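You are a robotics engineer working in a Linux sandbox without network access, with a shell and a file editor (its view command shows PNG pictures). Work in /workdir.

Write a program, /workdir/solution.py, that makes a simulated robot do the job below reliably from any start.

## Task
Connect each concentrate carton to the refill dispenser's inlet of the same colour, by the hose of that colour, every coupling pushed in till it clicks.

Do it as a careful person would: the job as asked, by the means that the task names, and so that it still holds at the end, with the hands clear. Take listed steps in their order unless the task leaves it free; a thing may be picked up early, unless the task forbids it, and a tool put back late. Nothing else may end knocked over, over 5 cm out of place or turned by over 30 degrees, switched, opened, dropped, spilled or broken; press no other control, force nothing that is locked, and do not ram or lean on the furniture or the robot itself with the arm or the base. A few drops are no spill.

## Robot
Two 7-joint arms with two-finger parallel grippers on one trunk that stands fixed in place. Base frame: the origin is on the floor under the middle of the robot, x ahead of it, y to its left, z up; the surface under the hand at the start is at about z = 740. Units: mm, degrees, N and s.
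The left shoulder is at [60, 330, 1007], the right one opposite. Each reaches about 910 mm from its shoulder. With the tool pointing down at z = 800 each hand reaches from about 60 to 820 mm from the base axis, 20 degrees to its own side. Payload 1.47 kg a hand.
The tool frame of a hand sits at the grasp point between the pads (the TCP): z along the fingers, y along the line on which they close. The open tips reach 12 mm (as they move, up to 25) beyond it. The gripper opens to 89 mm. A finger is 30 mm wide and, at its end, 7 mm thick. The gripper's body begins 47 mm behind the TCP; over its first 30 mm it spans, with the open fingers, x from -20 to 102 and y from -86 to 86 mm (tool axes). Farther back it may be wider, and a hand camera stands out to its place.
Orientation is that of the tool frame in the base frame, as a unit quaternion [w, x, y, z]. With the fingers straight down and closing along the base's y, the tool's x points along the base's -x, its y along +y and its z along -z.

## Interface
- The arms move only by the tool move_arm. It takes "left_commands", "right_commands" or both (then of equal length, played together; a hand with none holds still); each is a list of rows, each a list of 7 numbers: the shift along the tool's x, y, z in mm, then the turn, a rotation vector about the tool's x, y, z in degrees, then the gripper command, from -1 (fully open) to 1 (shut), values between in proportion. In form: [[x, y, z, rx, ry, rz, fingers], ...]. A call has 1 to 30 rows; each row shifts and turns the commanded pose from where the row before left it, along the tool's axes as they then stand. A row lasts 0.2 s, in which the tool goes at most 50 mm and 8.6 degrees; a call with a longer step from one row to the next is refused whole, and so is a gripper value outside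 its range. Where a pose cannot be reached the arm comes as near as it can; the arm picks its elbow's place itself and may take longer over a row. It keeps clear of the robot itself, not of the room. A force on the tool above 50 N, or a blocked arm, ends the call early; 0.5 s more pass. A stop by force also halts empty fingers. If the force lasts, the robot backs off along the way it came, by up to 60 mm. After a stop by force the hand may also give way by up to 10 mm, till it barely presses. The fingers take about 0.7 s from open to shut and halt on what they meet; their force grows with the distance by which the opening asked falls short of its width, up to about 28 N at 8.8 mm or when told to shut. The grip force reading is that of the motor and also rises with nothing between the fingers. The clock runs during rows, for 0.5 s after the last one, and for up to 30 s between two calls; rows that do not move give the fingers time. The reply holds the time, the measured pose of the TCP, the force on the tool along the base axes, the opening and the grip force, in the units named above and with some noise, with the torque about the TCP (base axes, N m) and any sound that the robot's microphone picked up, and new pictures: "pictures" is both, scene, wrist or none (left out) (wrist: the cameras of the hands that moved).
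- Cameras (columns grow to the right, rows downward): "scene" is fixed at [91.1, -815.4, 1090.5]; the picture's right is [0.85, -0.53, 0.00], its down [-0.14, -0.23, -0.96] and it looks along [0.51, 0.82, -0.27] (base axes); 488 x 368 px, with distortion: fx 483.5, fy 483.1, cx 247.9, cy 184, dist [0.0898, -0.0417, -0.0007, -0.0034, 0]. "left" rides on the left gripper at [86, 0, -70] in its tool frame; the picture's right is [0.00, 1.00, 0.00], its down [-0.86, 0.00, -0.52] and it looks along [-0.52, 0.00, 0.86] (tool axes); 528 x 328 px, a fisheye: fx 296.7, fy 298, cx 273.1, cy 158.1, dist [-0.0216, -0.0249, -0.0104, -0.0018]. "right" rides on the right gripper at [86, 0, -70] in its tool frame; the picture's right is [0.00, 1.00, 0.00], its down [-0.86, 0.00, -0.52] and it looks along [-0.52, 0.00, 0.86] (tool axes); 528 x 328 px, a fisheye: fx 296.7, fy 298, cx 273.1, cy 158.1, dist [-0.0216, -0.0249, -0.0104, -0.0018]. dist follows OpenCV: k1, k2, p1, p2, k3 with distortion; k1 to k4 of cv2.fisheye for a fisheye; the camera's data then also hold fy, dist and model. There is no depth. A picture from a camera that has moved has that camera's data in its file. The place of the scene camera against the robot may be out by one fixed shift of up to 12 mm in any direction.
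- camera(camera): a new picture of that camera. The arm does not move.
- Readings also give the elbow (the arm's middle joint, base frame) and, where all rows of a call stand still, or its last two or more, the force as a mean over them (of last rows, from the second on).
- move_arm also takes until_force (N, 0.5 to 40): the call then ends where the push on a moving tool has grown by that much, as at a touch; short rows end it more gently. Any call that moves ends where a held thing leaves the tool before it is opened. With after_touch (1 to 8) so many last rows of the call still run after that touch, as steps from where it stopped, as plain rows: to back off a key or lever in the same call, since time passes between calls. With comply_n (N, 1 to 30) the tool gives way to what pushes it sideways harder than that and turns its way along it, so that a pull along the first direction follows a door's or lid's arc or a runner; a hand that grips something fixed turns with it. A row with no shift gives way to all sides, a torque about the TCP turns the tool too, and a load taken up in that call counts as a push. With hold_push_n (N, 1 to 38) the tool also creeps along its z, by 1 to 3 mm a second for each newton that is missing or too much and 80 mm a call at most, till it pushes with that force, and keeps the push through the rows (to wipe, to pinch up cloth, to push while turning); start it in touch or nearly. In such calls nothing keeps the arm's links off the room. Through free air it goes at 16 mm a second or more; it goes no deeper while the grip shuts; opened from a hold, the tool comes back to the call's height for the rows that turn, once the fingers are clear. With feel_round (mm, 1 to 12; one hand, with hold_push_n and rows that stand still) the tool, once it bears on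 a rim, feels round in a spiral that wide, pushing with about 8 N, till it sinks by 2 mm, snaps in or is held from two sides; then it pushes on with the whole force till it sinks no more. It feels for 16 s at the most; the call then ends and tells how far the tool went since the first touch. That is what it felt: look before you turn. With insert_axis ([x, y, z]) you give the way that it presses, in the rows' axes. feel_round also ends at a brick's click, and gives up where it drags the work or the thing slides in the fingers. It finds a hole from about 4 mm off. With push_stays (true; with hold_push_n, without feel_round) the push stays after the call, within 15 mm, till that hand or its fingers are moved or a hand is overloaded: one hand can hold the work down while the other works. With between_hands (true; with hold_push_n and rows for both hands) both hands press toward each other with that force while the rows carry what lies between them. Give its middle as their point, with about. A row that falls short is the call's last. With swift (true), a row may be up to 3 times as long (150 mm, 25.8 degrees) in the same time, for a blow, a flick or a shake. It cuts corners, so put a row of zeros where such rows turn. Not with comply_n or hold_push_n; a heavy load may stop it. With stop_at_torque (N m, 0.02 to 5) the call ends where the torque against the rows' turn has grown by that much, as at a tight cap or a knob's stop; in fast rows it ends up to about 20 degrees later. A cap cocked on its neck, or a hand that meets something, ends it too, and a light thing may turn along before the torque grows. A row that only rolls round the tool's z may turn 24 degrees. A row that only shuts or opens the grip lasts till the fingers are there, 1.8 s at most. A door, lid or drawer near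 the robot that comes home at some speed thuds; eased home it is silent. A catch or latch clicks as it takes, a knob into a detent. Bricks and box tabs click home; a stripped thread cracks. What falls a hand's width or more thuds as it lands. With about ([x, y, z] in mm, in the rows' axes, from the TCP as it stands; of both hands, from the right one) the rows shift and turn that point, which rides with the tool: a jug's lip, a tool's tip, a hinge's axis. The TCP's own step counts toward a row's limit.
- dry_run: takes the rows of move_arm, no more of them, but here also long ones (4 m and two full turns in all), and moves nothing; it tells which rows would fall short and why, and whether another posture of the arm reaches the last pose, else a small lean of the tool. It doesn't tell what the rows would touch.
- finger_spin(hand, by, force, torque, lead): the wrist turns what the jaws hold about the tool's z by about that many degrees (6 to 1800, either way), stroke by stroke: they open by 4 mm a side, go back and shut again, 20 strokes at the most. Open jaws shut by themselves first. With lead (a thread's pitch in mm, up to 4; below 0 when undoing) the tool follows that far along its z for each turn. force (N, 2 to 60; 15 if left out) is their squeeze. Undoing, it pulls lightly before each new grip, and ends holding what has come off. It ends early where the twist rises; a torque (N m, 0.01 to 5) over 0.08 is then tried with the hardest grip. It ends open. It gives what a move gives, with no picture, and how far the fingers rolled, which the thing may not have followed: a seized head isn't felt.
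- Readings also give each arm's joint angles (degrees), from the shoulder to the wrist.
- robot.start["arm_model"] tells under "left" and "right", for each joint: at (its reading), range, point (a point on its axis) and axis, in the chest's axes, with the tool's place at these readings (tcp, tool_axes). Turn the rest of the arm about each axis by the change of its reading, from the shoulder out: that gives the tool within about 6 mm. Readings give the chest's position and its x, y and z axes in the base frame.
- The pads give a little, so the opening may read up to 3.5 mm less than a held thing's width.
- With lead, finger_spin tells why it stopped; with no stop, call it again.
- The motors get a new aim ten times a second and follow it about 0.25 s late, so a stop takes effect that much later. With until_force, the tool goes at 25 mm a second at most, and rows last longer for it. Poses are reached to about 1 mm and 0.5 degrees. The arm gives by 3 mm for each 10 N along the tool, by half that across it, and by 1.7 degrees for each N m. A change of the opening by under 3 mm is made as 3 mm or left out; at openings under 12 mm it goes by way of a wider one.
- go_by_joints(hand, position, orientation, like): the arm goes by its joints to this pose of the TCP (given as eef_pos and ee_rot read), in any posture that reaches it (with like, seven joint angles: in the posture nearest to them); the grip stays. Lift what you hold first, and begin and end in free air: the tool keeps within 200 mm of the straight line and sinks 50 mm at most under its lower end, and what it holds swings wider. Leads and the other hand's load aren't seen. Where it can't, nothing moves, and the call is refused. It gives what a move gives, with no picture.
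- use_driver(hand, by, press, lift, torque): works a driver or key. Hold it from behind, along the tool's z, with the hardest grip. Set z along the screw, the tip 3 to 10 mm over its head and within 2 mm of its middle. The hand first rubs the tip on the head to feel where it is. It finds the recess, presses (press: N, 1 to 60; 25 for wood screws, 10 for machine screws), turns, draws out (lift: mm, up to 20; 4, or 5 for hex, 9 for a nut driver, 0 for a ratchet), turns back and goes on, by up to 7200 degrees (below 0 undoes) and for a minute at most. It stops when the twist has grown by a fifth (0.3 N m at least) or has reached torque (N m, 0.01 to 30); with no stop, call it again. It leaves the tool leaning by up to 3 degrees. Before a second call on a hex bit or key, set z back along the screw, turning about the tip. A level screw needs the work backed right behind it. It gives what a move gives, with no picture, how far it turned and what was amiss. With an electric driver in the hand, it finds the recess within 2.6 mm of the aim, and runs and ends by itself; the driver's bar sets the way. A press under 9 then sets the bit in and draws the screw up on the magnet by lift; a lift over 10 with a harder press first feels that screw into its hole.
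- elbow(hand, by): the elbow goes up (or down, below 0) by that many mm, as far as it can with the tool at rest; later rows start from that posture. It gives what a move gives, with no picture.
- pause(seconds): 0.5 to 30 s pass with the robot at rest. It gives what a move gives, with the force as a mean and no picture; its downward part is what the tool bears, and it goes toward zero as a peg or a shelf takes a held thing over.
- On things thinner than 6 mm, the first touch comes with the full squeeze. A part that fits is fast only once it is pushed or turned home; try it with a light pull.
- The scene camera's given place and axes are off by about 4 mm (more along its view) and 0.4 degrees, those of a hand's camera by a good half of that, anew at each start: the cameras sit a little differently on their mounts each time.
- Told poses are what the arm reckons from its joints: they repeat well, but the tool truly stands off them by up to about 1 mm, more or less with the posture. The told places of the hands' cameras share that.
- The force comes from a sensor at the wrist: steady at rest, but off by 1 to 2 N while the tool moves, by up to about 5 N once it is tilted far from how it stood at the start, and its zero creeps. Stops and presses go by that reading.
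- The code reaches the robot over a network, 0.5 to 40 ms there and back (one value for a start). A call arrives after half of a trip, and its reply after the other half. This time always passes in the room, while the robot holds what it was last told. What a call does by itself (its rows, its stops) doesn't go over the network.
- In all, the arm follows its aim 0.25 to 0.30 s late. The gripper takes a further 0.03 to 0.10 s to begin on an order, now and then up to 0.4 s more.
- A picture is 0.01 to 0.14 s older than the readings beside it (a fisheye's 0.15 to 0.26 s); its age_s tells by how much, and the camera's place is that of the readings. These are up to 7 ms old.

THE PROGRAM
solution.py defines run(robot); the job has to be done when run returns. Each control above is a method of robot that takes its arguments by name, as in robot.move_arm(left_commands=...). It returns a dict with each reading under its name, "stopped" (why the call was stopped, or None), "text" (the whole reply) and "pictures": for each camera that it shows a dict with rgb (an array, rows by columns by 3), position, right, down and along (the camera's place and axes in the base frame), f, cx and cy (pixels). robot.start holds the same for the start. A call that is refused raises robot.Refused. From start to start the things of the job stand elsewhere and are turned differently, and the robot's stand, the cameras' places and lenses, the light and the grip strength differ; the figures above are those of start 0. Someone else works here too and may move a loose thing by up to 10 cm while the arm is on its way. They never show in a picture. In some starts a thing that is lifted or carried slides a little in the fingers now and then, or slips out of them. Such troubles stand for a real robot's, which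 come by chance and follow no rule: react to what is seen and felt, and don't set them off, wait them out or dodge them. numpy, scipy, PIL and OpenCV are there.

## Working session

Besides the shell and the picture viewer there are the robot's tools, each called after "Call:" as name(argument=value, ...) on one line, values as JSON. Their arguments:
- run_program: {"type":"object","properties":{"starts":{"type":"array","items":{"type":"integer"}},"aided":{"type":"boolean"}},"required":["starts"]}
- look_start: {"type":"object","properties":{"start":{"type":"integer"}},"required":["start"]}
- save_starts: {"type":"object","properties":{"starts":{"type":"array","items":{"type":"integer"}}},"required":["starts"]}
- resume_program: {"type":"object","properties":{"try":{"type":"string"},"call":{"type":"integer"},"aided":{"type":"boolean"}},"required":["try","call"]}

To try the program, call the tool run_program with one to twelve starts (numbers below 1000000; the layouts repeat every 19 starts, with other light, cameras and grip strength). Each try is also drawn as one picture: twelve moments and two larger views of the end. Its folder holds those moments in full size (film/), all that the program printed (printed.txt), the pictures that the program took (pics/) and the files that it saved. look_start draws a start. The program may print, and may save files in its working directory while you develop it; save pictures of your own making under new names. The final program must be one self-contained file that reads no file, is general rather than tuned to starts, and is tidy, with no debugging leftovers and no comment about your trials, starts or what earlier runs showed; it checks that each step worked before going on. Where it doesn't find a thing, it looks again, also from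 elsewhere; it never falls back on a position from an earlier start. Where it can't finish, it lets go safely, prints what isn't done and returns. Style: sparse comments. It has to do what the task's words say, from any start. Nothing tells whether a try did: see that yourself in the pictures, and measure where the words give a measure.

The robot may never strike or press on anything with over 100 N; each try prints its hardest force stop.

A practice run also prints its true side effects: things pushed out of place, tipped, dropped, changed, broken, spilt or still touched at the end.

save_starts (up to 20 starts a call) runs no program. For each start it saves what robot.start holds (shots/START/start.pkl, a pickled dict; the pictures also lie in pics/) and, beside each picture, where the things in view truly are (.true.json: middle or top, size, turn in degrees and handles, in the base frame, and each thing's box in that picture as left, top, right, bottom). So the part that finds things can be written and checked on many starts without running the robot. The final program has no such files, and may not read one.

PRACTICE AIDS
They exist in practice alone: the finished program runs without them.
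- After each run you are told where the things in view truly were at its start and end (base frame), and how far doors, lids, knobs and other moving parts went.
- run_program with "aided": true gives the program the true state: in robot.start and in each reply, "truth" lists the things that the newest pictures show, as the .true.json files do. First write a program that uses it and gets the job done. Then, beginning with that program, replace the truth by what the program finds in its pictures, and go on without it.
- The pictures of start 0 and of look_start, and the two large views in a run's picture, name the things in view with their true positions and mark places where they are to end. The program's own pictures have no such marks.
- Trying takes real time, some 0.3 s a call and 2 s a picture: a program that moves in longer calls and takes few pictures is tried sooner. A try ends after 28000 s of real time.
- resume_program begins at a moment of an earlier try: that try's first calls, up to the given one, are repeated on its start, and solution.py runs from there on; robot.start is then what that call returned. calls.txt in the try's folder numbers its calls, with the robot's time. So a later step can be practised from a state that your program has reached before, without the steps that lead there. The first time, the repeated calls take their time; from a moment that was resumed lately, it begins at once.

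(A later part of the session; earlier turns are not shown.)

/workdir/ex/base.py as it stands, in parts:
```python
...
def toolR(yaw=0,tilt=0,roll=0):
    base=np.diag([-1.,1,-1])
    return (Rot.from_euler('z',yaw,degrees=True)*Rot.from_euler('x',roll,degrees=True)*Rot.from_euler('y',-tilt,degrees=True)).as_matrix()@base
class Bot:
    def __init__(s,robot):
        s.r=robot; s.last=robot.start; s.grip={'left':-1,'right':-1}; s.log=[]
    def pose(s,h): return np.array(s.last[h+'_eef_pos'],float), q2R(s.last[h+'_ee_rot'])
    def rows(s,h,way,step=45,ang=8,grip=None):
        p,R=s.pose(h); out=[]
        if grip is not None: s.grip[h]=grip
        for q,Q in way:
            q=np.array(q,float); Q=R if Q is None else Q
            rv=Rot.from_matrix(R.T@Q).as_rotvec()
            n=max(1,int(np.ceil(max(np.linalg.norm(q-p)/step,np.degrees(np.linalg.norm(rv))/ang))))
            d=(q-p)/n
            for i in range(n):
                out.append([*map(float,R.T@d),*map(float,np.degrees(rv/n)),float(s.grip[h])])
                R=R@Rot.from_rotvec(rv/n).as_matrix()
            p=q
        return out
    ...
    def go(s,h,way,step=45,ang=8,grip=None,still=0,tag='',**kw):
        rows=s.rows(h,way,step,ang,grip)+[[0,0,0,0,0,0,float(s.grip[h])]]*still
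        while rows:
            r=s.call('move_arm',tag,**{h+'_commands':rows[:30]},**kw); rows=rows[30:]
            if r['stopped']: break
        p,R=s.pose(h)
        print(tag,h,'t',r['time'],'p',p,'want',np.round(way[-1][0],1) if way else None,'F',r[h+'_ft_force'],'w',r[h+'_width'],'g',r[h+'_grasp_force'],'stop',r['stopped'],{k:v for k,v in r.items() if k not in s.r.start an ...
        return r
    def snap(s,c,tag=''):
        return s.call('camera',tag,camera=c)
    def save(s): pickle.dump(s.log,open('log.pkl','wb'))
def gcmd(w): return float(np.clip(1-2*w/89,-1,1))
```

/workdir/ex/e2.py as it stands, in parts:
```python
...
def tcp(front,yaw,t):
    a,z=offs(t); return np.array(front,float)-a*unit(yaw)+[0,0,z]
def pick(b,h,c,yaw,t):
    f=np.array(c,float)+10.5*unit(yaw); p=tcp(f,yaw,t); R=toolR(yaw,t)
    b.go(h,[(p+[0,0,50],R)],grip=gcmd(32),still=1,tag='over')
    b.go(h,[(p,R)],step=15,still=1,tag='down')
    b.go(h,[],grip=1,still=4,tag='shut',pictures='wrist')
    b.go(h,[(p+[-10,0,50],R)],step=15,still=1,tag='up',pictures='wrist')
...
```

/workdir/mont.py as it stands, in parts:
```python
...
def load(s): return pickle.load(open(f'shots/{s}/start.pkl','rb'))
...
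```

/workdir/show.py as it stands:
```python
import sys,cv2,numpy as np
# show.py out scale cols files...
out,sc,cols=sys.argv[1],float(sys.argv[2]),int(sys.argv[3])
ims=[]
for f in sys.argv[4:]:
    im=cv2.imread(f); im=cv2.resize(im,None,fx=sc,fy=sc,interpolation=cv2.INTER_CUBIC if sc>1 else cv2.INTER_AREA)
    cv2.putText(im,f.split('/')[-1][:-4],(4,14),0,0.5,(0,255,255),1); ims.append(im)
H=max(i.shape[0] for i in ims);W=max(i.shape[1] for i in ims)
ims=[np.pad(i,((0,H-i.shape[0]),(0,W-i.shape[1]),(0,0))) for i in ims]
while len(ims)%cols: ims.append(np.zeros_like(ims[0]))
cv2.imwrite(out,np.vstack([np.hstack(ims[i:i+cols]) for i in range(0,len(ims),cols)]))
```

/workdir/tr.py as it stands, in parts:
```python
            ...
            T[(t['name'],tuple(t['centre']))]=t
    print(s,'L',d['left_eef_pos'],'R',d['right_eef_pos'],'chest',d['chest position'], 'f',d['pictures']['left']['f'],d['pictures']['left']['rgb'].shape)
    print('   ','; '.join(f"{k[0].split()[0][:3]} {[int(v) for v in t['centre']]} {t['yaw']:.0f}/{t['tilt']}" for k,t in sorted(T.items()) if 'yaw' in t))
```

```bash
cd /workdir; grep -E "^[a-z0-9-]+ right t" runs/003_start0/printed.txt | cut -c1-260; python3 show.py v/a.png 0.9 3 $(ls runs/003_start0/pics/*.png | grep -v 000_)
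```

```text
t right t 2.8 p [ 559.3 -204.3  774.9] want [ 560 -205  775] F [-0.5, 0.3, -0.2] w 17.7 g 0.1 stop None {'right_mean force': [-0.05, 0.48, -0.49]}
touch18 right t 5.7 p [ 559.5 -204.7  765.8] want [ 560 -205  755] F [-0.2, -0.1, -0.2] w 17.7 g 0.0 stop stopped in row 12 (right hand): the force on the tool changed by as much as was asked; the commanded pose now lies on the row's line, as far along as the 
t right t 7.2 p [ 560.  -205.   774.5] want [ 560 -205  775] F [-0.2, 0.3, -0.5] w 31.5 g 0.1 stop None {'right_mean force': [-0.23, 0.17, -0.4]}
touch32 right t 10.2 p [ 560.  -205.1  765.4] want [ 560 -205  755] F [-0.8, 0.0, 0.2] w 31.5 g 0.1 stop stopped in row 12 (right hand): the force on the tool changed by as much as was asked; the commanded pose now lies on the row's line, as far along as the t
t right t 11.8 p [ 560.2 -205.2  774.8] want [ 560 -205  775] F [-0.5, 0.0, -0.1] w 49.6 g 0.0 stop None {'right_mean force': [-0.48, 0.01, -0.07]}
touch50 right t 15.3 p [ 560.3 -205.   763.4] want [ 560 -205  755] F [-0.5, 0.3, -0.1] w 49.6 g 0.1 stop stopped in row 15 (right hand): the force on the tool changed by as much as was asked; the commanded pose now lies on the row's line, as far along as the 
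t right t 16.1 p [ 559.  -204.5  799.7] want [ 560 -205  800] F [-0.1, -0.2, -0.4] w 49.6 g 0.0 stop None {}
over right t 17.2 p [ 573.9 -168.1  818.7] want [ 572.9 -167.5  818.4] F [-0.6, -0.2, -0.3] w 31.5 g 0.2 stop None {}
down right t 18.8 p [ 572.7 -167.3  768. ] want [ 572.9 -167.5  768.4] F [-0.5, 0.0, -0.2] w 31.5 g 0.2 stop None {}
shut right t 20.3 p [ 572.6 -167.3  768.3] want None F [-1.0, 0.2, 0.1] w 18.1 g 28.3 stop None {'right_mean force': [-0.83, 0.14, 0.14]}
up right t 21.9 p [ 563.1 -167.6  817.9] want [ 562.9 -167.5  818.4] F [-0.6, 0.2, -0.9] w 18.1 g 27.5 stop None {}
pre right t 23.2 p [ 591.3 -185.   796.1] want [ 592.3 -185.   796.4] F [-0.7, 0.3, -0.7] w 18.1 g 27.8 stop None {'right_mean force': [-0.32, 0.2, -0.91]}
in18 right t 24.4 p [ 610.2 -185.2  796.6] want [ 609.3 -185.   796.4] F [-1.1, 0.2, -0.3] w 18.1 g 27.8 stop None {'right_mean force': [-0.55, 0.09, -0.57]}
in14 right t 25.6 p [ 612.6 -185.3  796.7] want [ 613.3 -185.   796.4] F [-1.3, -0.2, -0.3] w 18.1 g 27.8 stop None {'right_mean force': [-1.16, -0.24, -0.49]}
in11 right t 26.7 p [ 613.  -184.9  796.1] want [ 616.3 -185.   796.4] F [-10.6, -0.7, 2.5] w 18.1 g 27.9 stop None {'right_mean force': [-10.25, -0.7, 2.44]}
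in8 right t 27.9 p [ 613.2 -185.1  795.9] want [ 619.3 -185.   796.4] F [-25.7, -1.2, 8.0] w 18.1 g 28.3 stop None {'right_mean force': [-25.23, -1.14, 7.75]}
in6 right t 29.0 p [ 616.9 -184.7  791.6] want [ 621.3 -185.   796.4] F [-31.5, -1.8, 3.0] w 18.1 g 27.6 stop None {'right_mean force': [-32.05, -1.8, 3.94]}
in4 right t 30.2 p [ 617.1 -184.7  791.1] want [ 623.3 -185.   796.4] F [-39.2, -2.3, -2.3] w 18.1 g 27.7 stop None {'right_mean force': [-39.15, -2.43, -1.69]}
open right t 31.0 p [ 630.9 -183.6  801. ] want None F [-0.9, 0.1, -0.8] w 23.9 g 0.1 stop stopped in row 1 (right hand): the force on the tool passed its limit at 50 N (the readings are from after the stop); the commanded pose is now the measured one {'right_
up right t 31.9 p [ 620.2 -183.3  850.9] want [ 620.9 -183.6  851. ] F [-0.7, 0.4, -0.5] w 27.9 g 0.0 stop None {'stops so far': '1, the hardest at 50 N'}
over right t 33.2 p [ 582.  -247.1  818.4] want [ 581.9 -246.5  818.4] F [-0.7, 0.2, -0.5] w 31.9 g 0.0 stop None {'stops so far': '1, the hardest at 50 N'}
down right t 34.8 p [ 582.7 -246.   768.7] want [ 581.9 -246.5  768.4] F [-0.5, 0.3, -0.1] w 31.9 g 0.0 stop None {'stops so far': '1, the hardest at 50 N'}
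shut right t 36.5 p [ 582.2 -246.9  768.8] want None F [-0.8, 0.1, -0.2] w 18.1 g 28.4 stop None {'right_mean force': [-0.64, 0.05, -0.11], 'stops so far': '1, the hardest at 50 N'}
up right t 38.1 p [ 572.4 -246.4  818.9] want [ 571.9 -246.5  818.4] F [-0.5, 0.4, -0.8] w 18.1 g 27.6 stop None {'stops so far': '1, the hardest at 50 N'}
pre right t 40.1 p [ 600.8 -355.3  796.5] want [ 601.8 -355.   796.4] F [-0.7, 0.2, -0.9] w 18.1 g 27.8 stop None {'right_mean force': [-0.7, 0.14, -0.83], 'stops so far': '1, the hardest at 50 N'}
push right t 43.6 p [ 613.3 -356.   793.1] want [ 636.8 -355.   796.4] F [-0.9, -0.3, -0.4] w 18.1 g 27.5 stop stopped in row 15 (right hand): the force on the tool changed by as much as was asked; the commanded pose now lies on the row's line, as far along as
open right t 44.9 p [ 613.3 -356.   793.1] want None F [-0.6, -0.5, -0.3] w 27.9 g 0.1 stop None {'right_mean force': [-0.72, -0.47, -0.3], 'stops so far': '1, the hardest at 50 N'}
up right t 45.9 p [ 603.7 -356.2  843.8] want [ 603.3 -356.   843.1] F [-0.6, 0.4, -0.3] w 27.9 g 0.0 stop None {'stops so far': '1, the hardest at 50 N'}
```

View /workdir/v/a.png

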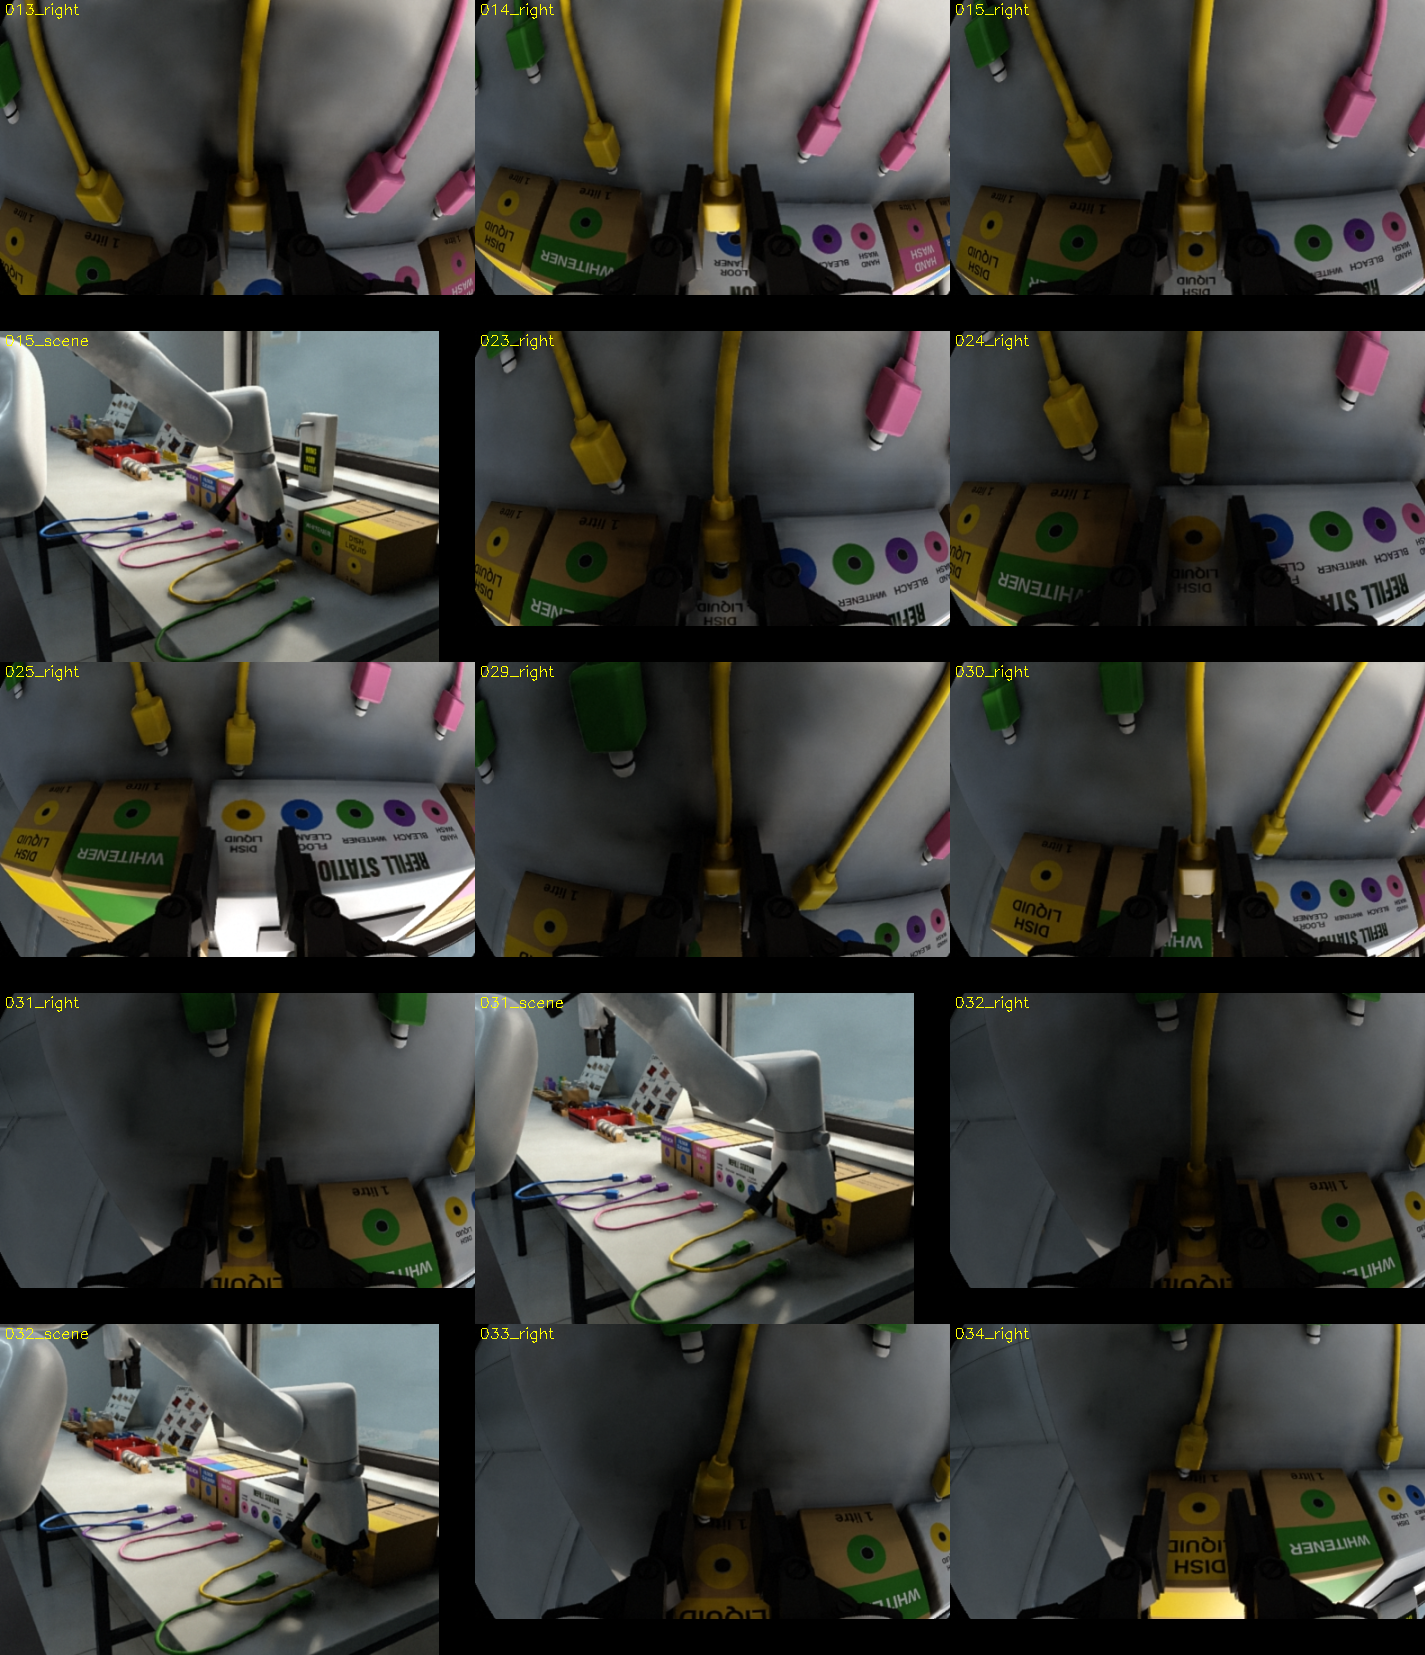

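```bash
cd /workdir; cat > m2.py <<'E'
from cam import *
from scipy.spatial.transform import Rotation as Rot
L=pickle.load(open('runs/003_start0/log.pkl','rb'))
ims=[]
for tag,name,kw,r in L:
    if 'right_ee_rot' in r:
        q=r['right_ee_rot'];R=Rot.from_quat([*q[1:],q[0]]).as_matrix()
        if tag[:2] in('in','pr','pu','op','sh'):print(tag,r['right_eef_pos'],'tilt %.2f'%np.degrees(np.arcsin(R[0,2])),r['right_wrist_torque'],r['right_joint angles'], r['stopped'] if tag=='push' else '')
    if 'right' in r.get('pictures',{}) and tag in('shut','up','pre','in','push'):
        im=r['pictures']['right']['rgb'][170:320,223:323].astype(float); im=(255*(im/np.percentile(im,97)).clip(0,1)**0.7).astype(np.uint8)
        im=cv2.resize(im,None,fx=3.5,fy=3.5,interpolation=cv2.INTER_CUBIC); cv2.putText(im,tag,(5,20),0,0.7,(255,0,0),2)
        for y in range(0,525,35): cv2.line(im,(0,y),(20,y),(255,0,0))
        ims.append(im)
del ims[4]
cv2.imwrite('v/a.png',np.vstack([np.hstack(ims[:4]),np.hstack(ims[4:8])])[...,::-1])
E
python3 m2.py
```

```text
shut [572.6, -167.3, 768.3] tilt 11.77 [-0.01, -0.14, -0.01] [-105.8, -44.8, 122.7, 119.1, 61.4, 36.5, 151.1] 
pre [591.3, -185.0, 796.1] tilt 11.82 [-0.05, -0.12, -0.01] [-106.1, -45.2, 118.1, 116.4, 57.8, 41.0, 158.9] 
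in18 [610.2, -185.2, 796.6] tilt 11.82 [-0.03, -0.17, -0.02] [-109.4, -47.4, 119.1, 112.1, 57.8, 42.9, 159.2] 
in14 [612.6, -185.3, 796.7] tilt 12.17 [0.05, -0.09, 0.01] [-109.5, -47.8, 119.1, 111.8, 58.0, 42.6, 159.2] 
in11 [613.0, -184.9, 796.1] tilt 11.82 [-0.05, -0.02, -0.06] [-109.8, -48.1, 119.2, 111.3, 57.7, 43.3, 159.6] 
in8 [613.2, -185.1, 795.9] tilt 11.25 [-0.08, 0.06, -0.04] [-110.6, -48.0, 119.5, 110.8, 57.8, 44.2, 159.0] 
in6 [616.9, -184.7, 791.6] tilt 10.55 [-0.04, 0.31, -0.07] [-112.1, -48.5, 120.7, 109.4, 56.7, 44.5, 160.1] 
in4 [617.1, -184.7, 791.1] tilt 11.25 [-0.04, 0.6, -0.08] [-111.8, -48.5, 120.8, 109.8, 57.2, 43.6, 159.4] 
open [630.9, -183.6, 801.0] tilt 12.74 [-0.02, -0.16, -0.01] [-112.6, -48.7, 120.4, 108.0, 57.4, 43.6, 159.6] 
shut [582.2, -246.9, 768.8] tilt 11.98 [-0.01, -0.13, -0.02] [-114.8, -42.2, 123.5, 121.4, 63.0, 35.7, 139.5] 
pre [600.8, -355.3, 796.5] tilt 11.93 [-0.02, -0.12, -0.02] [-125.0, -42.0, 119.0, 118.7, 60.3, 40.8, 137.6] 
push [613.3, -356.0, 793.1] tilt 10.33 [0.05, -0.13, 0.0] [-127.5, -45.0, 119.5, 114.4, 59.5, 44.4, 138.8] stopped in row 15 (right hand): the force on the tool changed by as much as was asked; the commanded pose now lies on the row's line, as far along as the tool got
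open [613.3, -356.0, 793.1] tilt 10.33 [0.06, -0.1, 0.01] [-127.5, -45.0, 119.5, 114.4, 59.5, 44.4, 138.8] 
```

View /workdir/v/a.png

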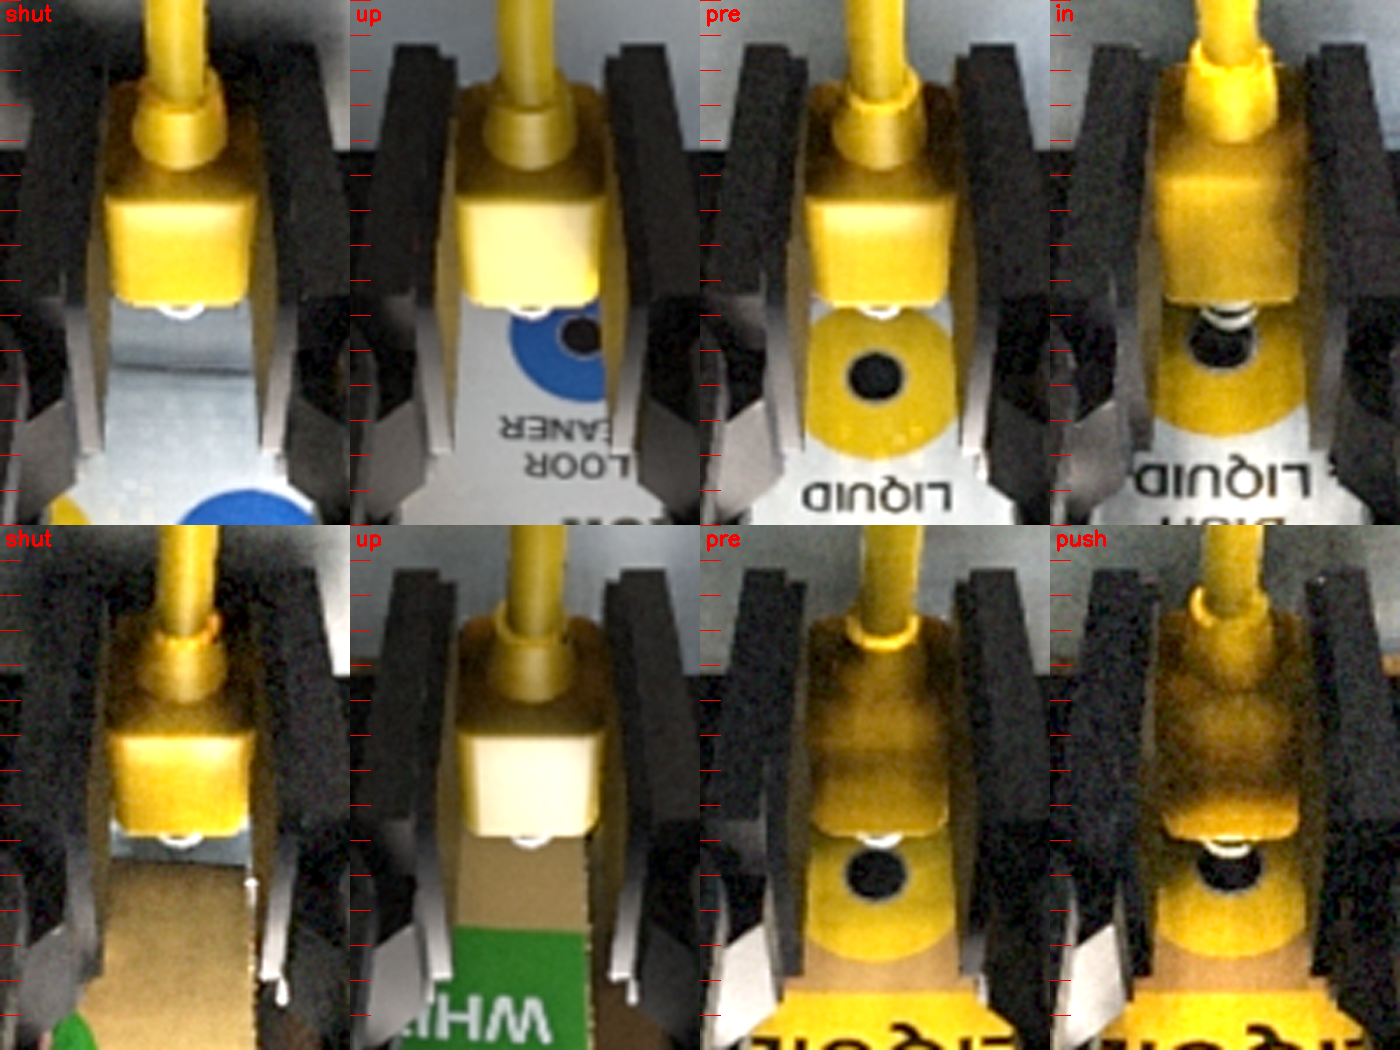

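```bash
cd /workdir; python3 - <<'E'
s=open('ex/base.py').read()
s=s.replace("s.log=[]\n","s.log=[]; s.cmd={h:s.pose(h) for h in ('left','right')}\n")
s=s.replace("p,R=s.pose(h); out=[]","p,R=s.cmd[h]; out=[]; s.prev=(p,R)")
s=s.replace("            p=q\n","            p=q\n        s.cmd[h]=(p,R)\n")
s=s.replace("        p,R=s.pose(h)\n        print(tag,h,'t',r['time'],'p',p,'want',np.round(way[-1][0],1) if way else None,","""        p,R=s.pose(h)
        if r['stopped'] or any('reach' in k for k in r):
            if 'lies on' in (r['stopped'] or ''):
                a=s.prev[0]; d=s.cmd[h][0]-a; d/=np.linalg.norm(d); s.cmd[h]=(a+d*((p-a)@d),s.cmd[h][1])
            else: s.cmd[h]=(p,R)
        print(tag,h,'t',r['time'],'p',p,'err',np.round(p-s.cmd[h][0],1),np.round(np.degrees(Rot.from_matrix(R@s.cmd[h][1].T).as_rotvec()),1),""")
s=s.replace("'stop',r['stopped'],","'stop',(r['stopped'] or '')[:70],")
open('ex/base.py','w').write(s)
e=open('ex/e2.py').read()
open('ex/util.py','w').write(e[:e.index('def run')].replace('L=24.3','L=25.0'))
E
cat > ex/e3.py <<'E'
def run(robot):
    b=Bot(robot); h='right'
    try:
        t=12
        pick(b,h,[585,-166,749],7,t)
        s=np.array([650.,-185,778]); R=toolR(0,t)
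        b.go(h,[(tcp(s-[25,0,0],0,t),R)],step=25,still=2,tag='pre',pictures='wrist')
        for dy,dz in [(0,z) for z in (-2,-1,0,1,2,3,4)]+[(y,1) for y in (-3,-2,-1,1,2,3)]:
            o=np.array([0,dy,dz])
            b.go(h,[(tcp(s+o-[18,0,0],0,t),R)],still=2,tag='at%d,%d'%(dy,dz))
            b.go(h,[(tcp(s+o-[4,0,0],0,t),R)],step=1,until_force=5,tag='  touch')
            p,_=b.cmd[h]
            b.go(h,[(tcp(s+o-[18,0,0],0,t),R)],tag='back')
    finally:
        b.save()
E
cat ex/base.py ex/util.py ex/e3.py > solution.py
```

```text
(no output)
```

Call:
run_program(starts=[0], aided=true)

```text
start 0: the program ran to its end; ended at 63 s after 44 calls; force stops 0; side effects: yellow hose b is still touched; picture: runs/004_start0/film.png
truly, at the start (base frame, mm): purple hose middle [404.0, 88.0, 744.0]; purple hose coupling middle [537.0, 134.0, 749.0], turned -88.0 degrees; purple hose coupling middle [542.0, 55.0, 749.0], turned -87.0 degrees; blue hose middle [334.0, 189.0, 745.0]; blue hose coupling middle [481.0, 180.0, 749.0], turned -110.0 degrees; blue hose coupling middle [424.0, 69.0, 750.0], turned -128.0 degrees; pink hose middle [435.0, -50.0, 744.0]; pink hose coupling middle [574.0, -26.0, 749.0], turned -97.0 degrees; pink hose coupling middle [564.0, -105.0, 749.0], turned -97.0 degrees; green hose middle [386.0, -344.0, 744.0]; green hose coupling middle [526.0, -369.0, 749.0], turned -84.0 degrees; green hose coupling middle [517.0, -289.0, 749.0], turned -84.0 degrees; yellow hose middle [455.0, -221.0, 744.0]; yellow hose coupling middle [594.0, -245.0, 749.0], turned -83.0 degrees; yellow hose coupling middle [585.0, -166.0, 749.0], turned -83.0 degrees; dish liquid carton middle [732.0, -355.0, 790.0], turned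 -90.0 degrees
truly, at the end (base frame, mm): purple hose middle [404.0, 88.0, 744.0]; purple hose coupling middle [537.0, 134.0, 749.0], turned -88.0 degrees; purple hose coupling middle [542.0, 55.0, 749.0], turned -87.0 degrees; blue hose middle [334.0, 189.0, 745.0]; blue hose coupling middle [481.0, 180.0, 749.0], turned -110.0 degrees; blue hose coupling middle [424.0, 69.0, 750.0], turned -128.0 degrees; pink hose middle [435.0, -50.0, 744.0]; pink hose coupling middle [574.0, -26.0, 749.0], turned -97.0 degrees; pink hose coupling middle [564.0, -105.0, 749.0], turned -97.0 degrees; green hose middle [386.0, -344.0, 744.0]; green hose coupling middle [526.0, -369.0, 749.0], turned -84.0 degrees; green hose coupling middle [517.0, -289.0, 749.0], turned -84.0 degrees; yellow hose middle [482.0, -210.0, 752.0]; yellow hose coupling middle [609.0, -251.0, 749.0], turned -89.0 degrees; yellow hose coupling middle [623.0, -181.0, 780.0], turned -90.0 degrees; whitener carton middle [732.0, -265.0, 790.0], turned -90.0 degrees
0.3] F [-0.4, -0.3, -0.3] w 18.1 g 27.6 stop  {'right_mean force': [-0.45, -0.19, -0.42]}
  touch right t 50.1 p [ 616.5 -185.7  800.6] err [0.  0.3 1.5] [ 0.2 -0.1  0.3] F [0.6, 0.2, -0.9] w 18.1 g 27.6 stop stopped in row 11 (right hand): the force on the tool changed by as mu {'stopped in row 11 (right hand)': "the force on the tool changed by as much as was asked; the commanded pose now lies on the row's line, as far along as the tool got"}
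back right t 50.8 p [ 608.5 -186.1  800.3] err [-0.6 -0.1  1.2] [ 0.2 -0.   0.3] F [-0.3, 0.5, -0.7] w 18.1 g 27.8 stop  {}
at1,1 right t 52.0 p [ 608.9 -183.9  800.4] err [-0.2  0.1  1.3] [ 0.2 -0.   0.3] F [-0.3, 0.7, -0.3] w 18.1 g 27.7 stop  {'right_mean force': [-0.38, 0.63, -0.34]}
  touch right t 54.0 p [ 612.9 -183.2  800. ] err [0.  0.8 0.9] [ 0.2 -0.   0.3] F [-0.8, 0.5, -0.2] w 18.1 g 27.9 stop stopped in row 8 (right hand): the force on the tool changed by as muc {'stopped in row 8 (right hand)': "the force on the tool changed by as much as was asked; the commanded pose now lies on the row's line, as far along as the tool got"}
back right t 54.8 p [ 609.3 -183.6  801. ] err [0.2 0.4 1.9] [ 0.2 -0.   0.3] F [-0.9, 0.4, -0.2] w 18.1 g 27.5 stop  {}
at2,1 right t 55.9 p [ 609.8 -182.8  800.9] err [0.7 0.2 1.8] [ 0.2 -0.   0.3] F [-0.4, 0.8, -0.2] w 18.1 g 27.9 stop  {'right_mean force': [-0.5, 0.62, -0.25]}
  touch right t 57.9 p [ 612.8 -182.6  799.9] err [0.  0.4 0.8] [ 0.2 -0.   0.3] F [-1.2, 0.5, -0.4] w 18.1 g 27.8 stop stopped in row 8 (right hand): the force on the tool changed by as muc {'stopped in row 8 (right hand)': "the force on the tool changed by as much as was asked; the commanded pose now lies on the row's line, as far along as the tool got"}
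back right t 58.7 p [ 609.2 -182.7  801.2] err [0.1 0.3 2.1] [ 0.2 -0.   0.3] F [-0.9, 0.6, -0.6] w 18.1 g 27.9 stop  {}
at3,1 right t 59.8 p [ 610.  -181.7  800.7] err [0.9 0.3 1.6] [ 0.2 -0.   0.3] F [-0.7, 0.2, -0.7] w 18.1 g 27.6 stop  {'right_mean force': [-0.66, 0.31, -0.63]}
  touch right t 61.8 p [ 612.6 -181.6  799.9] err [0.  0.4 0.8] [ 0.2 -0.   0.3] F [-1.5, 0.4, -0.3] w 18.1 g 27.5 stop stopped in row 7 (right hand): the force on the tool changed by as muc {'stopped in row 7 (right hand)': "the force on the tool changed by as much as was asked; the commanded pose now lies on the row's line, as far along as the tool got"}
back right t 62.6 p [ 610.1 -181.5  801. ] err [1.  0.5 1.9] [ 0.2 -0.1  0.3] F [-0.3, 0.2, 0.2] w 18.1 g 27.8 stop  {}
```

```bash
cd /workdir; grep -v "^back" runs/004_start0/printed.txt | sed 's/ right t / /; s/stopped in row//; s/(right hand): the force on the tool changed by.*//' | cut -c1-200
```

```text
over 2.2 p [ 572.3 -167.1  819. ] err [-0.4  0.4 -0.1] [-0.  0.  0.] F [-0.6, 0.0, -0.2] w 31.5 g 0.1 stop  {}
down 3.7 p [ 572.2 -167.5  769.6] err [-0.5  0.   0.5] [-0.  0.  0.] F [0.0, 0.3, -0.3] w 31.5 g 0.2 stop  {}
shut 5.3 p [ 572.1 -167.5  769.6] err [-0.6  0.   0.5] [-0.  0.  0.] F [-0.1, 0.3, -0.1] w 18.1 g 28.0 stop  {'right_mean force': [-0.18, 0.3, -0.26]}
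up 6.8 p [ 562.4 -167.2  819.5] err [-0.3  0.3  0.4] [0.1 0.  0. ] F [-0.5, 0.4, -0.4] w 18.1 g 27.4 stop  {}
pre 8.2 p [ 601.8 -185.2  797.8] err [-0.3 -0.2 -0.3] [-0.1  0.1  0.2] F [-0.5, 0.4, -0.8] w 18.1 g 28.0 stop  {'right_mean force': [-0.07, 0.29, -0.79]}
at0,-2 9.3 p [ 608.3 -184.9  796.3] err [-0.8  0.1  0.2] [-0.1  0.1  0.2] F [-0.8, -0.4, -0.9] w 18.1 g 28.0 stop  {'right_mean force': [-0.68, -0.33, -0.77]}
  touch 11.3 p [ 612.8 -184.3  795.7] err [ 0.   0.7 -0.4] [-0.1  0.1  0.2] F [-1.4, 0.3, -0.8] w 18.1 g 27.9 stop  7 
at0,-1 13.3 p [ 608.8 -184.9  797.6] err [-0.3  0.1  0.5] [-0.1  0.1  0.2] F [-0.4, 0.0, -0.8] w 18.1 g 27.4 stop  {'right_mean force': [-0.46, -0.1, -0.59]}
  touch 15.2 p [ 612.8 -184.3  797.2] err [0.  0.7 0.1] [-0.1  0.1  0.2] F [-1.2, 0.0, -0.3] w 18.1 g 28.3 stop  7 
at0,0 17.1 p [ 608.6 -184.7  798.2] err [-0.5  0.3  0.1] [-0.1  0.1  0.2] F [-0.6, 0.2, -0.7] w 18.1 g 28.0 stop  {'right_mean force': [-0.54, 0.19, -0.67]}
  touch 19.2 p [ 615.3 -185.5  800.3] err [ 0.  -0.5  2.2] [-0.2 -0.2  0.1] F [0.6, -1.0, 1.4] w 18.1 g 27.8 stop  8 
at0,1 21.1 p [ 608.7 -185.   799.5] err [-0.4  0.   0.4] [-0.1 -0.   0.2] F [-1.1, -0.1, -0.5] w 18.1 g 28.6 stop  {'right_mean force': [-1.0, -0.07, -0.47]}
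  touch 23.6 p [ 615.6 -185.6  800.6] err [ 0.  -0.6  1.5] [-0.3 -0.   0.2] F [-0.9, -0.4, 0.1] w 18.1 g 28.1 stop  10 
at0,2 25.5 p [ 609.1 -184.3  800.3] err [-0.   0.7  0.2] [-0.1 -0.   0.2] F [-0.4, 0.0, -0.9] w 18.1 g 28.0 stop  {'right_mean force': [-0.43, -0.04, -0.83]}
  touch 28.0 p [ 616.6 -185.3  800.5] err [ 0.  -0.3  0.4] [-0.2  0.2 -0. ] F [0.2, -0.3, -0.8] w 18.1 g 27.8 stop  10 
at0,3 29.9 p [ 608.1 -184.9  802.3] err [-1.   0.1  1.2] [ 0.2 -0.1 -0.1] F [-0.7, 0.1, -0.6] w 18.1 g 27.5 stop  {'right_mean force': [-0.6, 0.02, -0.49]}
  touch 32.6 p [ 616.5 -185.6  800.8] err [ 0.  -0.6 -0.3] [ 0.2  0.2 -0.1] F [-0.6, -0.7, -3.1] w 18.1 g 28.3 stop  11 
at0,4 34.5 p [ 609.8 -184.5  802.8] err [0.7 0.5 0.7] [ 0.2  0.1 -0.1] F [-0.1, 0.2, -0.4] w 18.1 g 28.1 stop  {'right_mean force': [-0.1, 0.1, -0.44]}
  touch 37.1 p [ 615.9 -185.6  800.9] err [ 0.  -0.6 -1.2] [ 0.   0.6 -0.3] F [0.4, -0.6, -3.2] w 18.1 g 27.7 stop  10 
at-3,1 39.0 p [ 608.6 -187.7  800.1] err [-0.5  0.3  1. ] [ 0.2 -0.   0.3] F [-0.5, 0.2, -0.4] w 18.1 g 27.8 stop  {'right_mean force': [-0.44, 0.29, -0.49]}
  touch 41.1 p [ 614.  -187.2  800.4] err [0.  0.8 1.3] [ 0.2 -0.   0.3] F [-1.0, 0.6, -0.3] w 18.1 g 27.8 stop  8 
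at-2,1 43.0 p [ 609.9 -186.7  800.1] err [0.8 0.3 1. ] [ 0.2 -0.   0.3] F [-0.8, 0.5, -0.7] w 18.1 g 28.2 stop  {'right_mean force': [-0.82, 0.37, -0.61]}
  touch 45.5 p [ 616.2 -185.9  800.4] err [0.  1.1 1.3] [ 0.2 -0.1  0.4] F [0.3, 1.2, -0.9] w 18.1 g 28.0 stop  10 
at-1,1 47.4 p [ 608.9 -185.7  800.3] err [-0.2  0.3  1.2] [ 0.2 -0.   0.3] F [-0.4, -0.3, -0.3] w 18.1 g 27.6 stop  {'right_mean force': [-0.45, -0.19, -0.42]}
  touch 50.1 p [ 616.5 -185.7  800.6] err [0.  0.3 1.5] [ 0.2 -0.1  0.3] F [0.6, 0.2, -0.9] w 18.1 g 27.6 stop  11 
at1,1 52.0 p [ 608.9 -183.9  800.4] err [-0.2  0.1  1.3] [ 0.2 -0.   0.3] F [-0.3, 0.7, -0.3] w 18.1 g 27.7 stop  {'right_mean force': [-0.38, 0.63, -0.34]}
  touch 54.0 p [ 612.9 -183.2  800. ] err [0.  0.8 0.9] [ 0.2 -0.   0.3] F [-0.8, 0.5, -0.2] w 18.1 g 27.9 stop  8 
at2,1 55.9 p [ 609.8 -182.8  800.9] err [0.7 0.2 1.8] [ 0.2 -0.   0.3] F [-0.4, 0.8, -0.2] w 18.1 g 27.9 stop  {'right_mean force': [-0.5, 0.62, -0.25]}
  touch 57.9 p [ 612.8 -182.6  799.9] err [0.  0.4 0.8] [ 0.2 -0.   0.3] F [-1.2, 0.5, -0.4] w 18.1 g 27.8 stop  8 
at3,1 59.8 p [ 610.  -181.7  800.7] err [0.9 0.3 1.6] [ 0.2 -0.   0.3] F [-0.7, 0.2, -0.7] w 18.1 g 27.6 stop  {'right_mean force': [-0.66, 0.31, -0.63]}
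  touch 61.8 p [ 612.6 -181.6  799.9] err [0.  0.4 0.8] [ 0.2 -0.   0.3] F [-1.5, 0.4, -0.3] w 18.1 g 27.5 stop  7 
```

```bash
cd /workdir; sed -i "s/ and 'allow' not in k/ and 'allow' not in k and 'stopped' not in k/" ex/base.py; cat > ex/e4.py <<'E'
def run(robot):
    b=Bot(robot); h='right'
    try:
        t=12
        pick(b,h,[585,-166,749],7,t)
        s=np.array([650.,-185.6,780]); R=toolR(0,t)
        b.go(h,[(tcp(s-[20,0,0],0,t),R)],step=25,still=2,tag='pre',pictures='wrist')
        for d in np.arange(14,-12,-1.5):
            r=b.go(h,[(tcp(s-[d,0,0],0,t),R)],still=2,tag='in%.1f'%d)
            if r['right_ft_force'][0]<-38: break
        b.snap(h,'in')
        for d in (0,2,4):
            r=b.go(h,[(tcp(s-[d,0,0],0,t),R)],still=2,tag='out%.1f'%d)
            if r['right_ft_force'][0]>4: break
        b.go(h,[],grip=gcmd(28),still=3,tag='open',pictures='wrist')
        p,R=b.pose(h); r=b.go(h,[(p+[-10,0,50],R)],tag='up',pictures='wrist')
        c=[x for x in r['truth'] if x['name']=='yellow hose coupling']; print([(x['centre'],x['yaw'],x['tilt']) for x in c])
        c=min(c,key=lambda x:x['centre'][2])
        pick(b,h,c['centre'],c['yaw']+90,t)
        s=np.array([649.5,-355+3,778]); R=toolR(0,t)
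        b.go(h,[(tcp(s-[17,0,0],0,t),R)],step=25,still=2,tag='pre',pictures='wrist')
        r=b.go(h,[],still=5,hold_push_n=30,feel_round=5,insert_axis=[float(v) for v in R.T@[1,0,0]],tag='feel',pictures='wrist')
        b.cmd[h]=b.pose(h)
        b.go(h,[],grip=gcmd(28),still=3,tag='open',pictures='wrist')
        p,R=b.pose(h); r=b.go(h,[(p+[-10,0,50],R)],tag='up',pictures='both')
    finally:
        b.save()
E
cat ex/base.py ex/util.py ex/e4.py > solution.py
```

```text
(no output)
```

Call:
run_program(starts=[0], aided=true)

```text
start 0: the program ran to its end; ended at 53 s after 37 calls; force stops 0; side effects: none; picture: runs/005_start0/film.png
truly, at the start (base frame, mm): purple hose middle [404.0, 88.0, 744.0]; purple hose coupling middle [537.0, 134.0, 749.0], turned -88.0 degrees; purple hose coupling middle [542.0, 55.0, 749.0], turned -87.0 degrees; blue hose middle [334.0, 189.0, 745.0]; blue hose coupling middle [481.0, 180.0, 749.0], turned -110.0 degrees; blue hose coupling middle [424.0, 69.0, 750.0], turned -128.0 degrees; pink hose middle [435.0, -50.0, 744.0]; pink hose coupling middle [574.0, -26.0, 749.0], turned -97.0 degrees; pink hose coupling middle [564.0, -105.0, 749.0], turned -97.0 degrees; green hose middle [386.0, -344.0, 744.0]; green hose coupling middle [526.0, -369.0, 749.0], turned -84.0 degrees; green hose coupling middle [517.0, -289.0, 749.0], turned -84.0 degrees; yellow hose middle [455.0, -221.0, 744.0]; yellow hose coupling middle [594.0, -245.0, 749.0], turned -83.0 degrees; yellow hose coupling middle [585.0, -166.0, 749.0], turned -83.0 degrees; dish liquid carton middle [732.0, -355.0, 790.0], turned -90.0 degrees
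truly, at the end (base frame, mm): purple hose middle [404.0, 88.0, 744.0]; purple hose coupling middle [537.0, 134.0, 749.0], turned -88.0 degrees; purple hose coupling middle [542.0, 55.0, 749.0], turned -87.0 degrees; blue hose middle [334.0, 189.0, 745.0]; blue hose coupling middle [481.0, 180.0, 749.0], turned -110.0 degrees; blue hose coupling middle [424.0, 69.0, 750.0], turned -128.0 degrees; pink hose middle [435.0, -50.0, 744.0]; pink hose coupling middle [574.0, -26.0, 749.0], turned -97.0 degrees; pink hose coupling middle [564.0, -105.0, 749.0], turned -97.0 degrees; green hose middle [386.0, -344.0, 744.0]; green hose coupling middle [526.0, -369.0, 749.0], turned -84.0 degrees; green hose coupling middle [517.0, -289.0, 749.0], turned -84.0 degrees; yellow hose middle [506.0, -269.0, 761.0]; yellow hose coupling middle [638.0, -355.0, 781.0], turned -89.0 degrees; yellow hose coupling middle [638.0, -185.0, 780.0], turned -90.0 degrees; dish liquid carton middle [733.0, -355.0, 790.0], turned -90.0 degrees
.9] w 18.1 g 27.5 stop  {'right_mean force': [-26.34, -1.83, 8.88]}
in-10.0 right t 28.0 p [ 626.2 -185.5  800.6] err [-10.9   0.1   0.5] [-0.1  1.4 -0. ] F [-30.7, -1.7, 11.0] w 18.1 g 27.9 stop  {'right_mean force': [-30.73, -1.71, 11.18]}
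in-11.5 right t 29.1 p [ 626.4 -185.5  800.6] err [-12.2   0.1   0.5] [-0.1  1.8 -0. ] F [-34.1, -2.5, 12.8] w 18.1 g 27.8 stop  {'right_mean force': [-33.93, -2.59, 12.7]}
out0.0 right t 30.3 p [ 625.9 -185.6  800.1] err [-1.2  0.   0. ] [-0.1  0.7 -0. ] F [-4.6, -1.0, 0.5] w 18.1 g 28.0 stop  {'right_mean force': [-5.16, -0.75, 0.5]}
out2.0 right t 31.4 p [ 626.  -185.5  800.2] err [0.9 0.1 0.1] [-0.1  0.5 -0. ] F [0.2, -0.1, -3.1] w 18.1 g 28.0 stop  {'right_mean force': [0.27, -0.12, -2.96]}
out4.0 right t 32.6 p [ 625.8 -185.5  800. ] err [ 2.7  0.1 -0.1] [ 0.   0.2 -0. ] F [6.0, 0.1, -5.6] w 18.1 g 27.9 stop  {'right_mean force': [5.79, 0.1, -5.59]}
open right t 34.4 p [ 625.8 -185.5  800. ] err [ 2.7  0.1 -0.1] [ 0.   0.1 -0. ] F [-0.6, 0.1, -0.3] w 27.9 g 0.1 stop  {'right_mean force': [-0.65, 0.01, -0.4]}
up right t 35.3 p [ 615.7 -185.   850.4] err [-0.1  0.5  0.4] [ 0.   0.  -0.1] F [-0.3, 0.0, -0.4] w 27.9 g 0.0 stop  {}
[([612.0, -252.0, 749.0], -88.0, 90), ([638.0, -185.0, 780.0], -90.0, 92)]
over right t 36.5 p [ 599.6 -251.9  819.3] err [-0.   0.5  0.2] [ 0.   0.1 -0.2] F [-0.4, 0.2, -0.3] w 31.9 g 0.0 stop  {}
down right t 38.0 p [ 599.9 -252.   769.3] err [0.3 0.4 0.2] [-0.1  0.1 -0.2] F [-0.7, 0.5, -0.5] w 31.9 g 0.2 stop  {}
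shut right t 39.6 p [ 599.8 -251.9  769.4] err [0.2 0.5 0.3] [-0.1  0.1 -0.2] F [-0.7, 0.6, -0.4] w 18.1 g 27.6 stop  {'right_mean force': [-0.74, 0.62, -0.44]}
up right t 41.1 p [ 589.7 -251.9  819.6] err [0.1 0.5 0.5] [-0.1  0.1 -0.2] F [-0.8, 0.0, -0.5] w 18.1 g 27.5 stop  {}
pre right t 43.1 p [ 609.9 -351.7  798.6] err [0.3 0.3 0.5] [ 0.2  0.1 -0.1] F [-0.7, 0.3, -0.4] w 18.1 g 28.0 stop  {'right_mean force': [-0.58, 0.15, -0.49]}
feel right t 50.3 p [ 626.8 -356.4  801.9] err [0. 0. 0.] [0. 0. 0.] F [-4.9, 1.3, 2.1] w 18.1 g 27.6 stop stopped in row 5 (right hand): it sank and bears again, or is held fro {'right_mean force': [-10.98, 0.71, 1.17], 'the right tool went since the first touch': [13.1, -4.3, 4.8]}
open right t 52.1 p [ 626.8 -356.3  801.8] err [ 0.   0.1 -0.1] [0. 0. 0.] F [-0.9, 0.4, -0.5] w 27.9 g 0.1 stop  {'right_mean force': [-0.89, 0.5, -0.43]}
up right t 53.2 p [ 617.4 -356.1  852. ] err [0.6 0.2 0.2] [0. 0. 0.] F [-0.9, 0.0, -0.2] w 27.9 g 0.1 stop  {}
```

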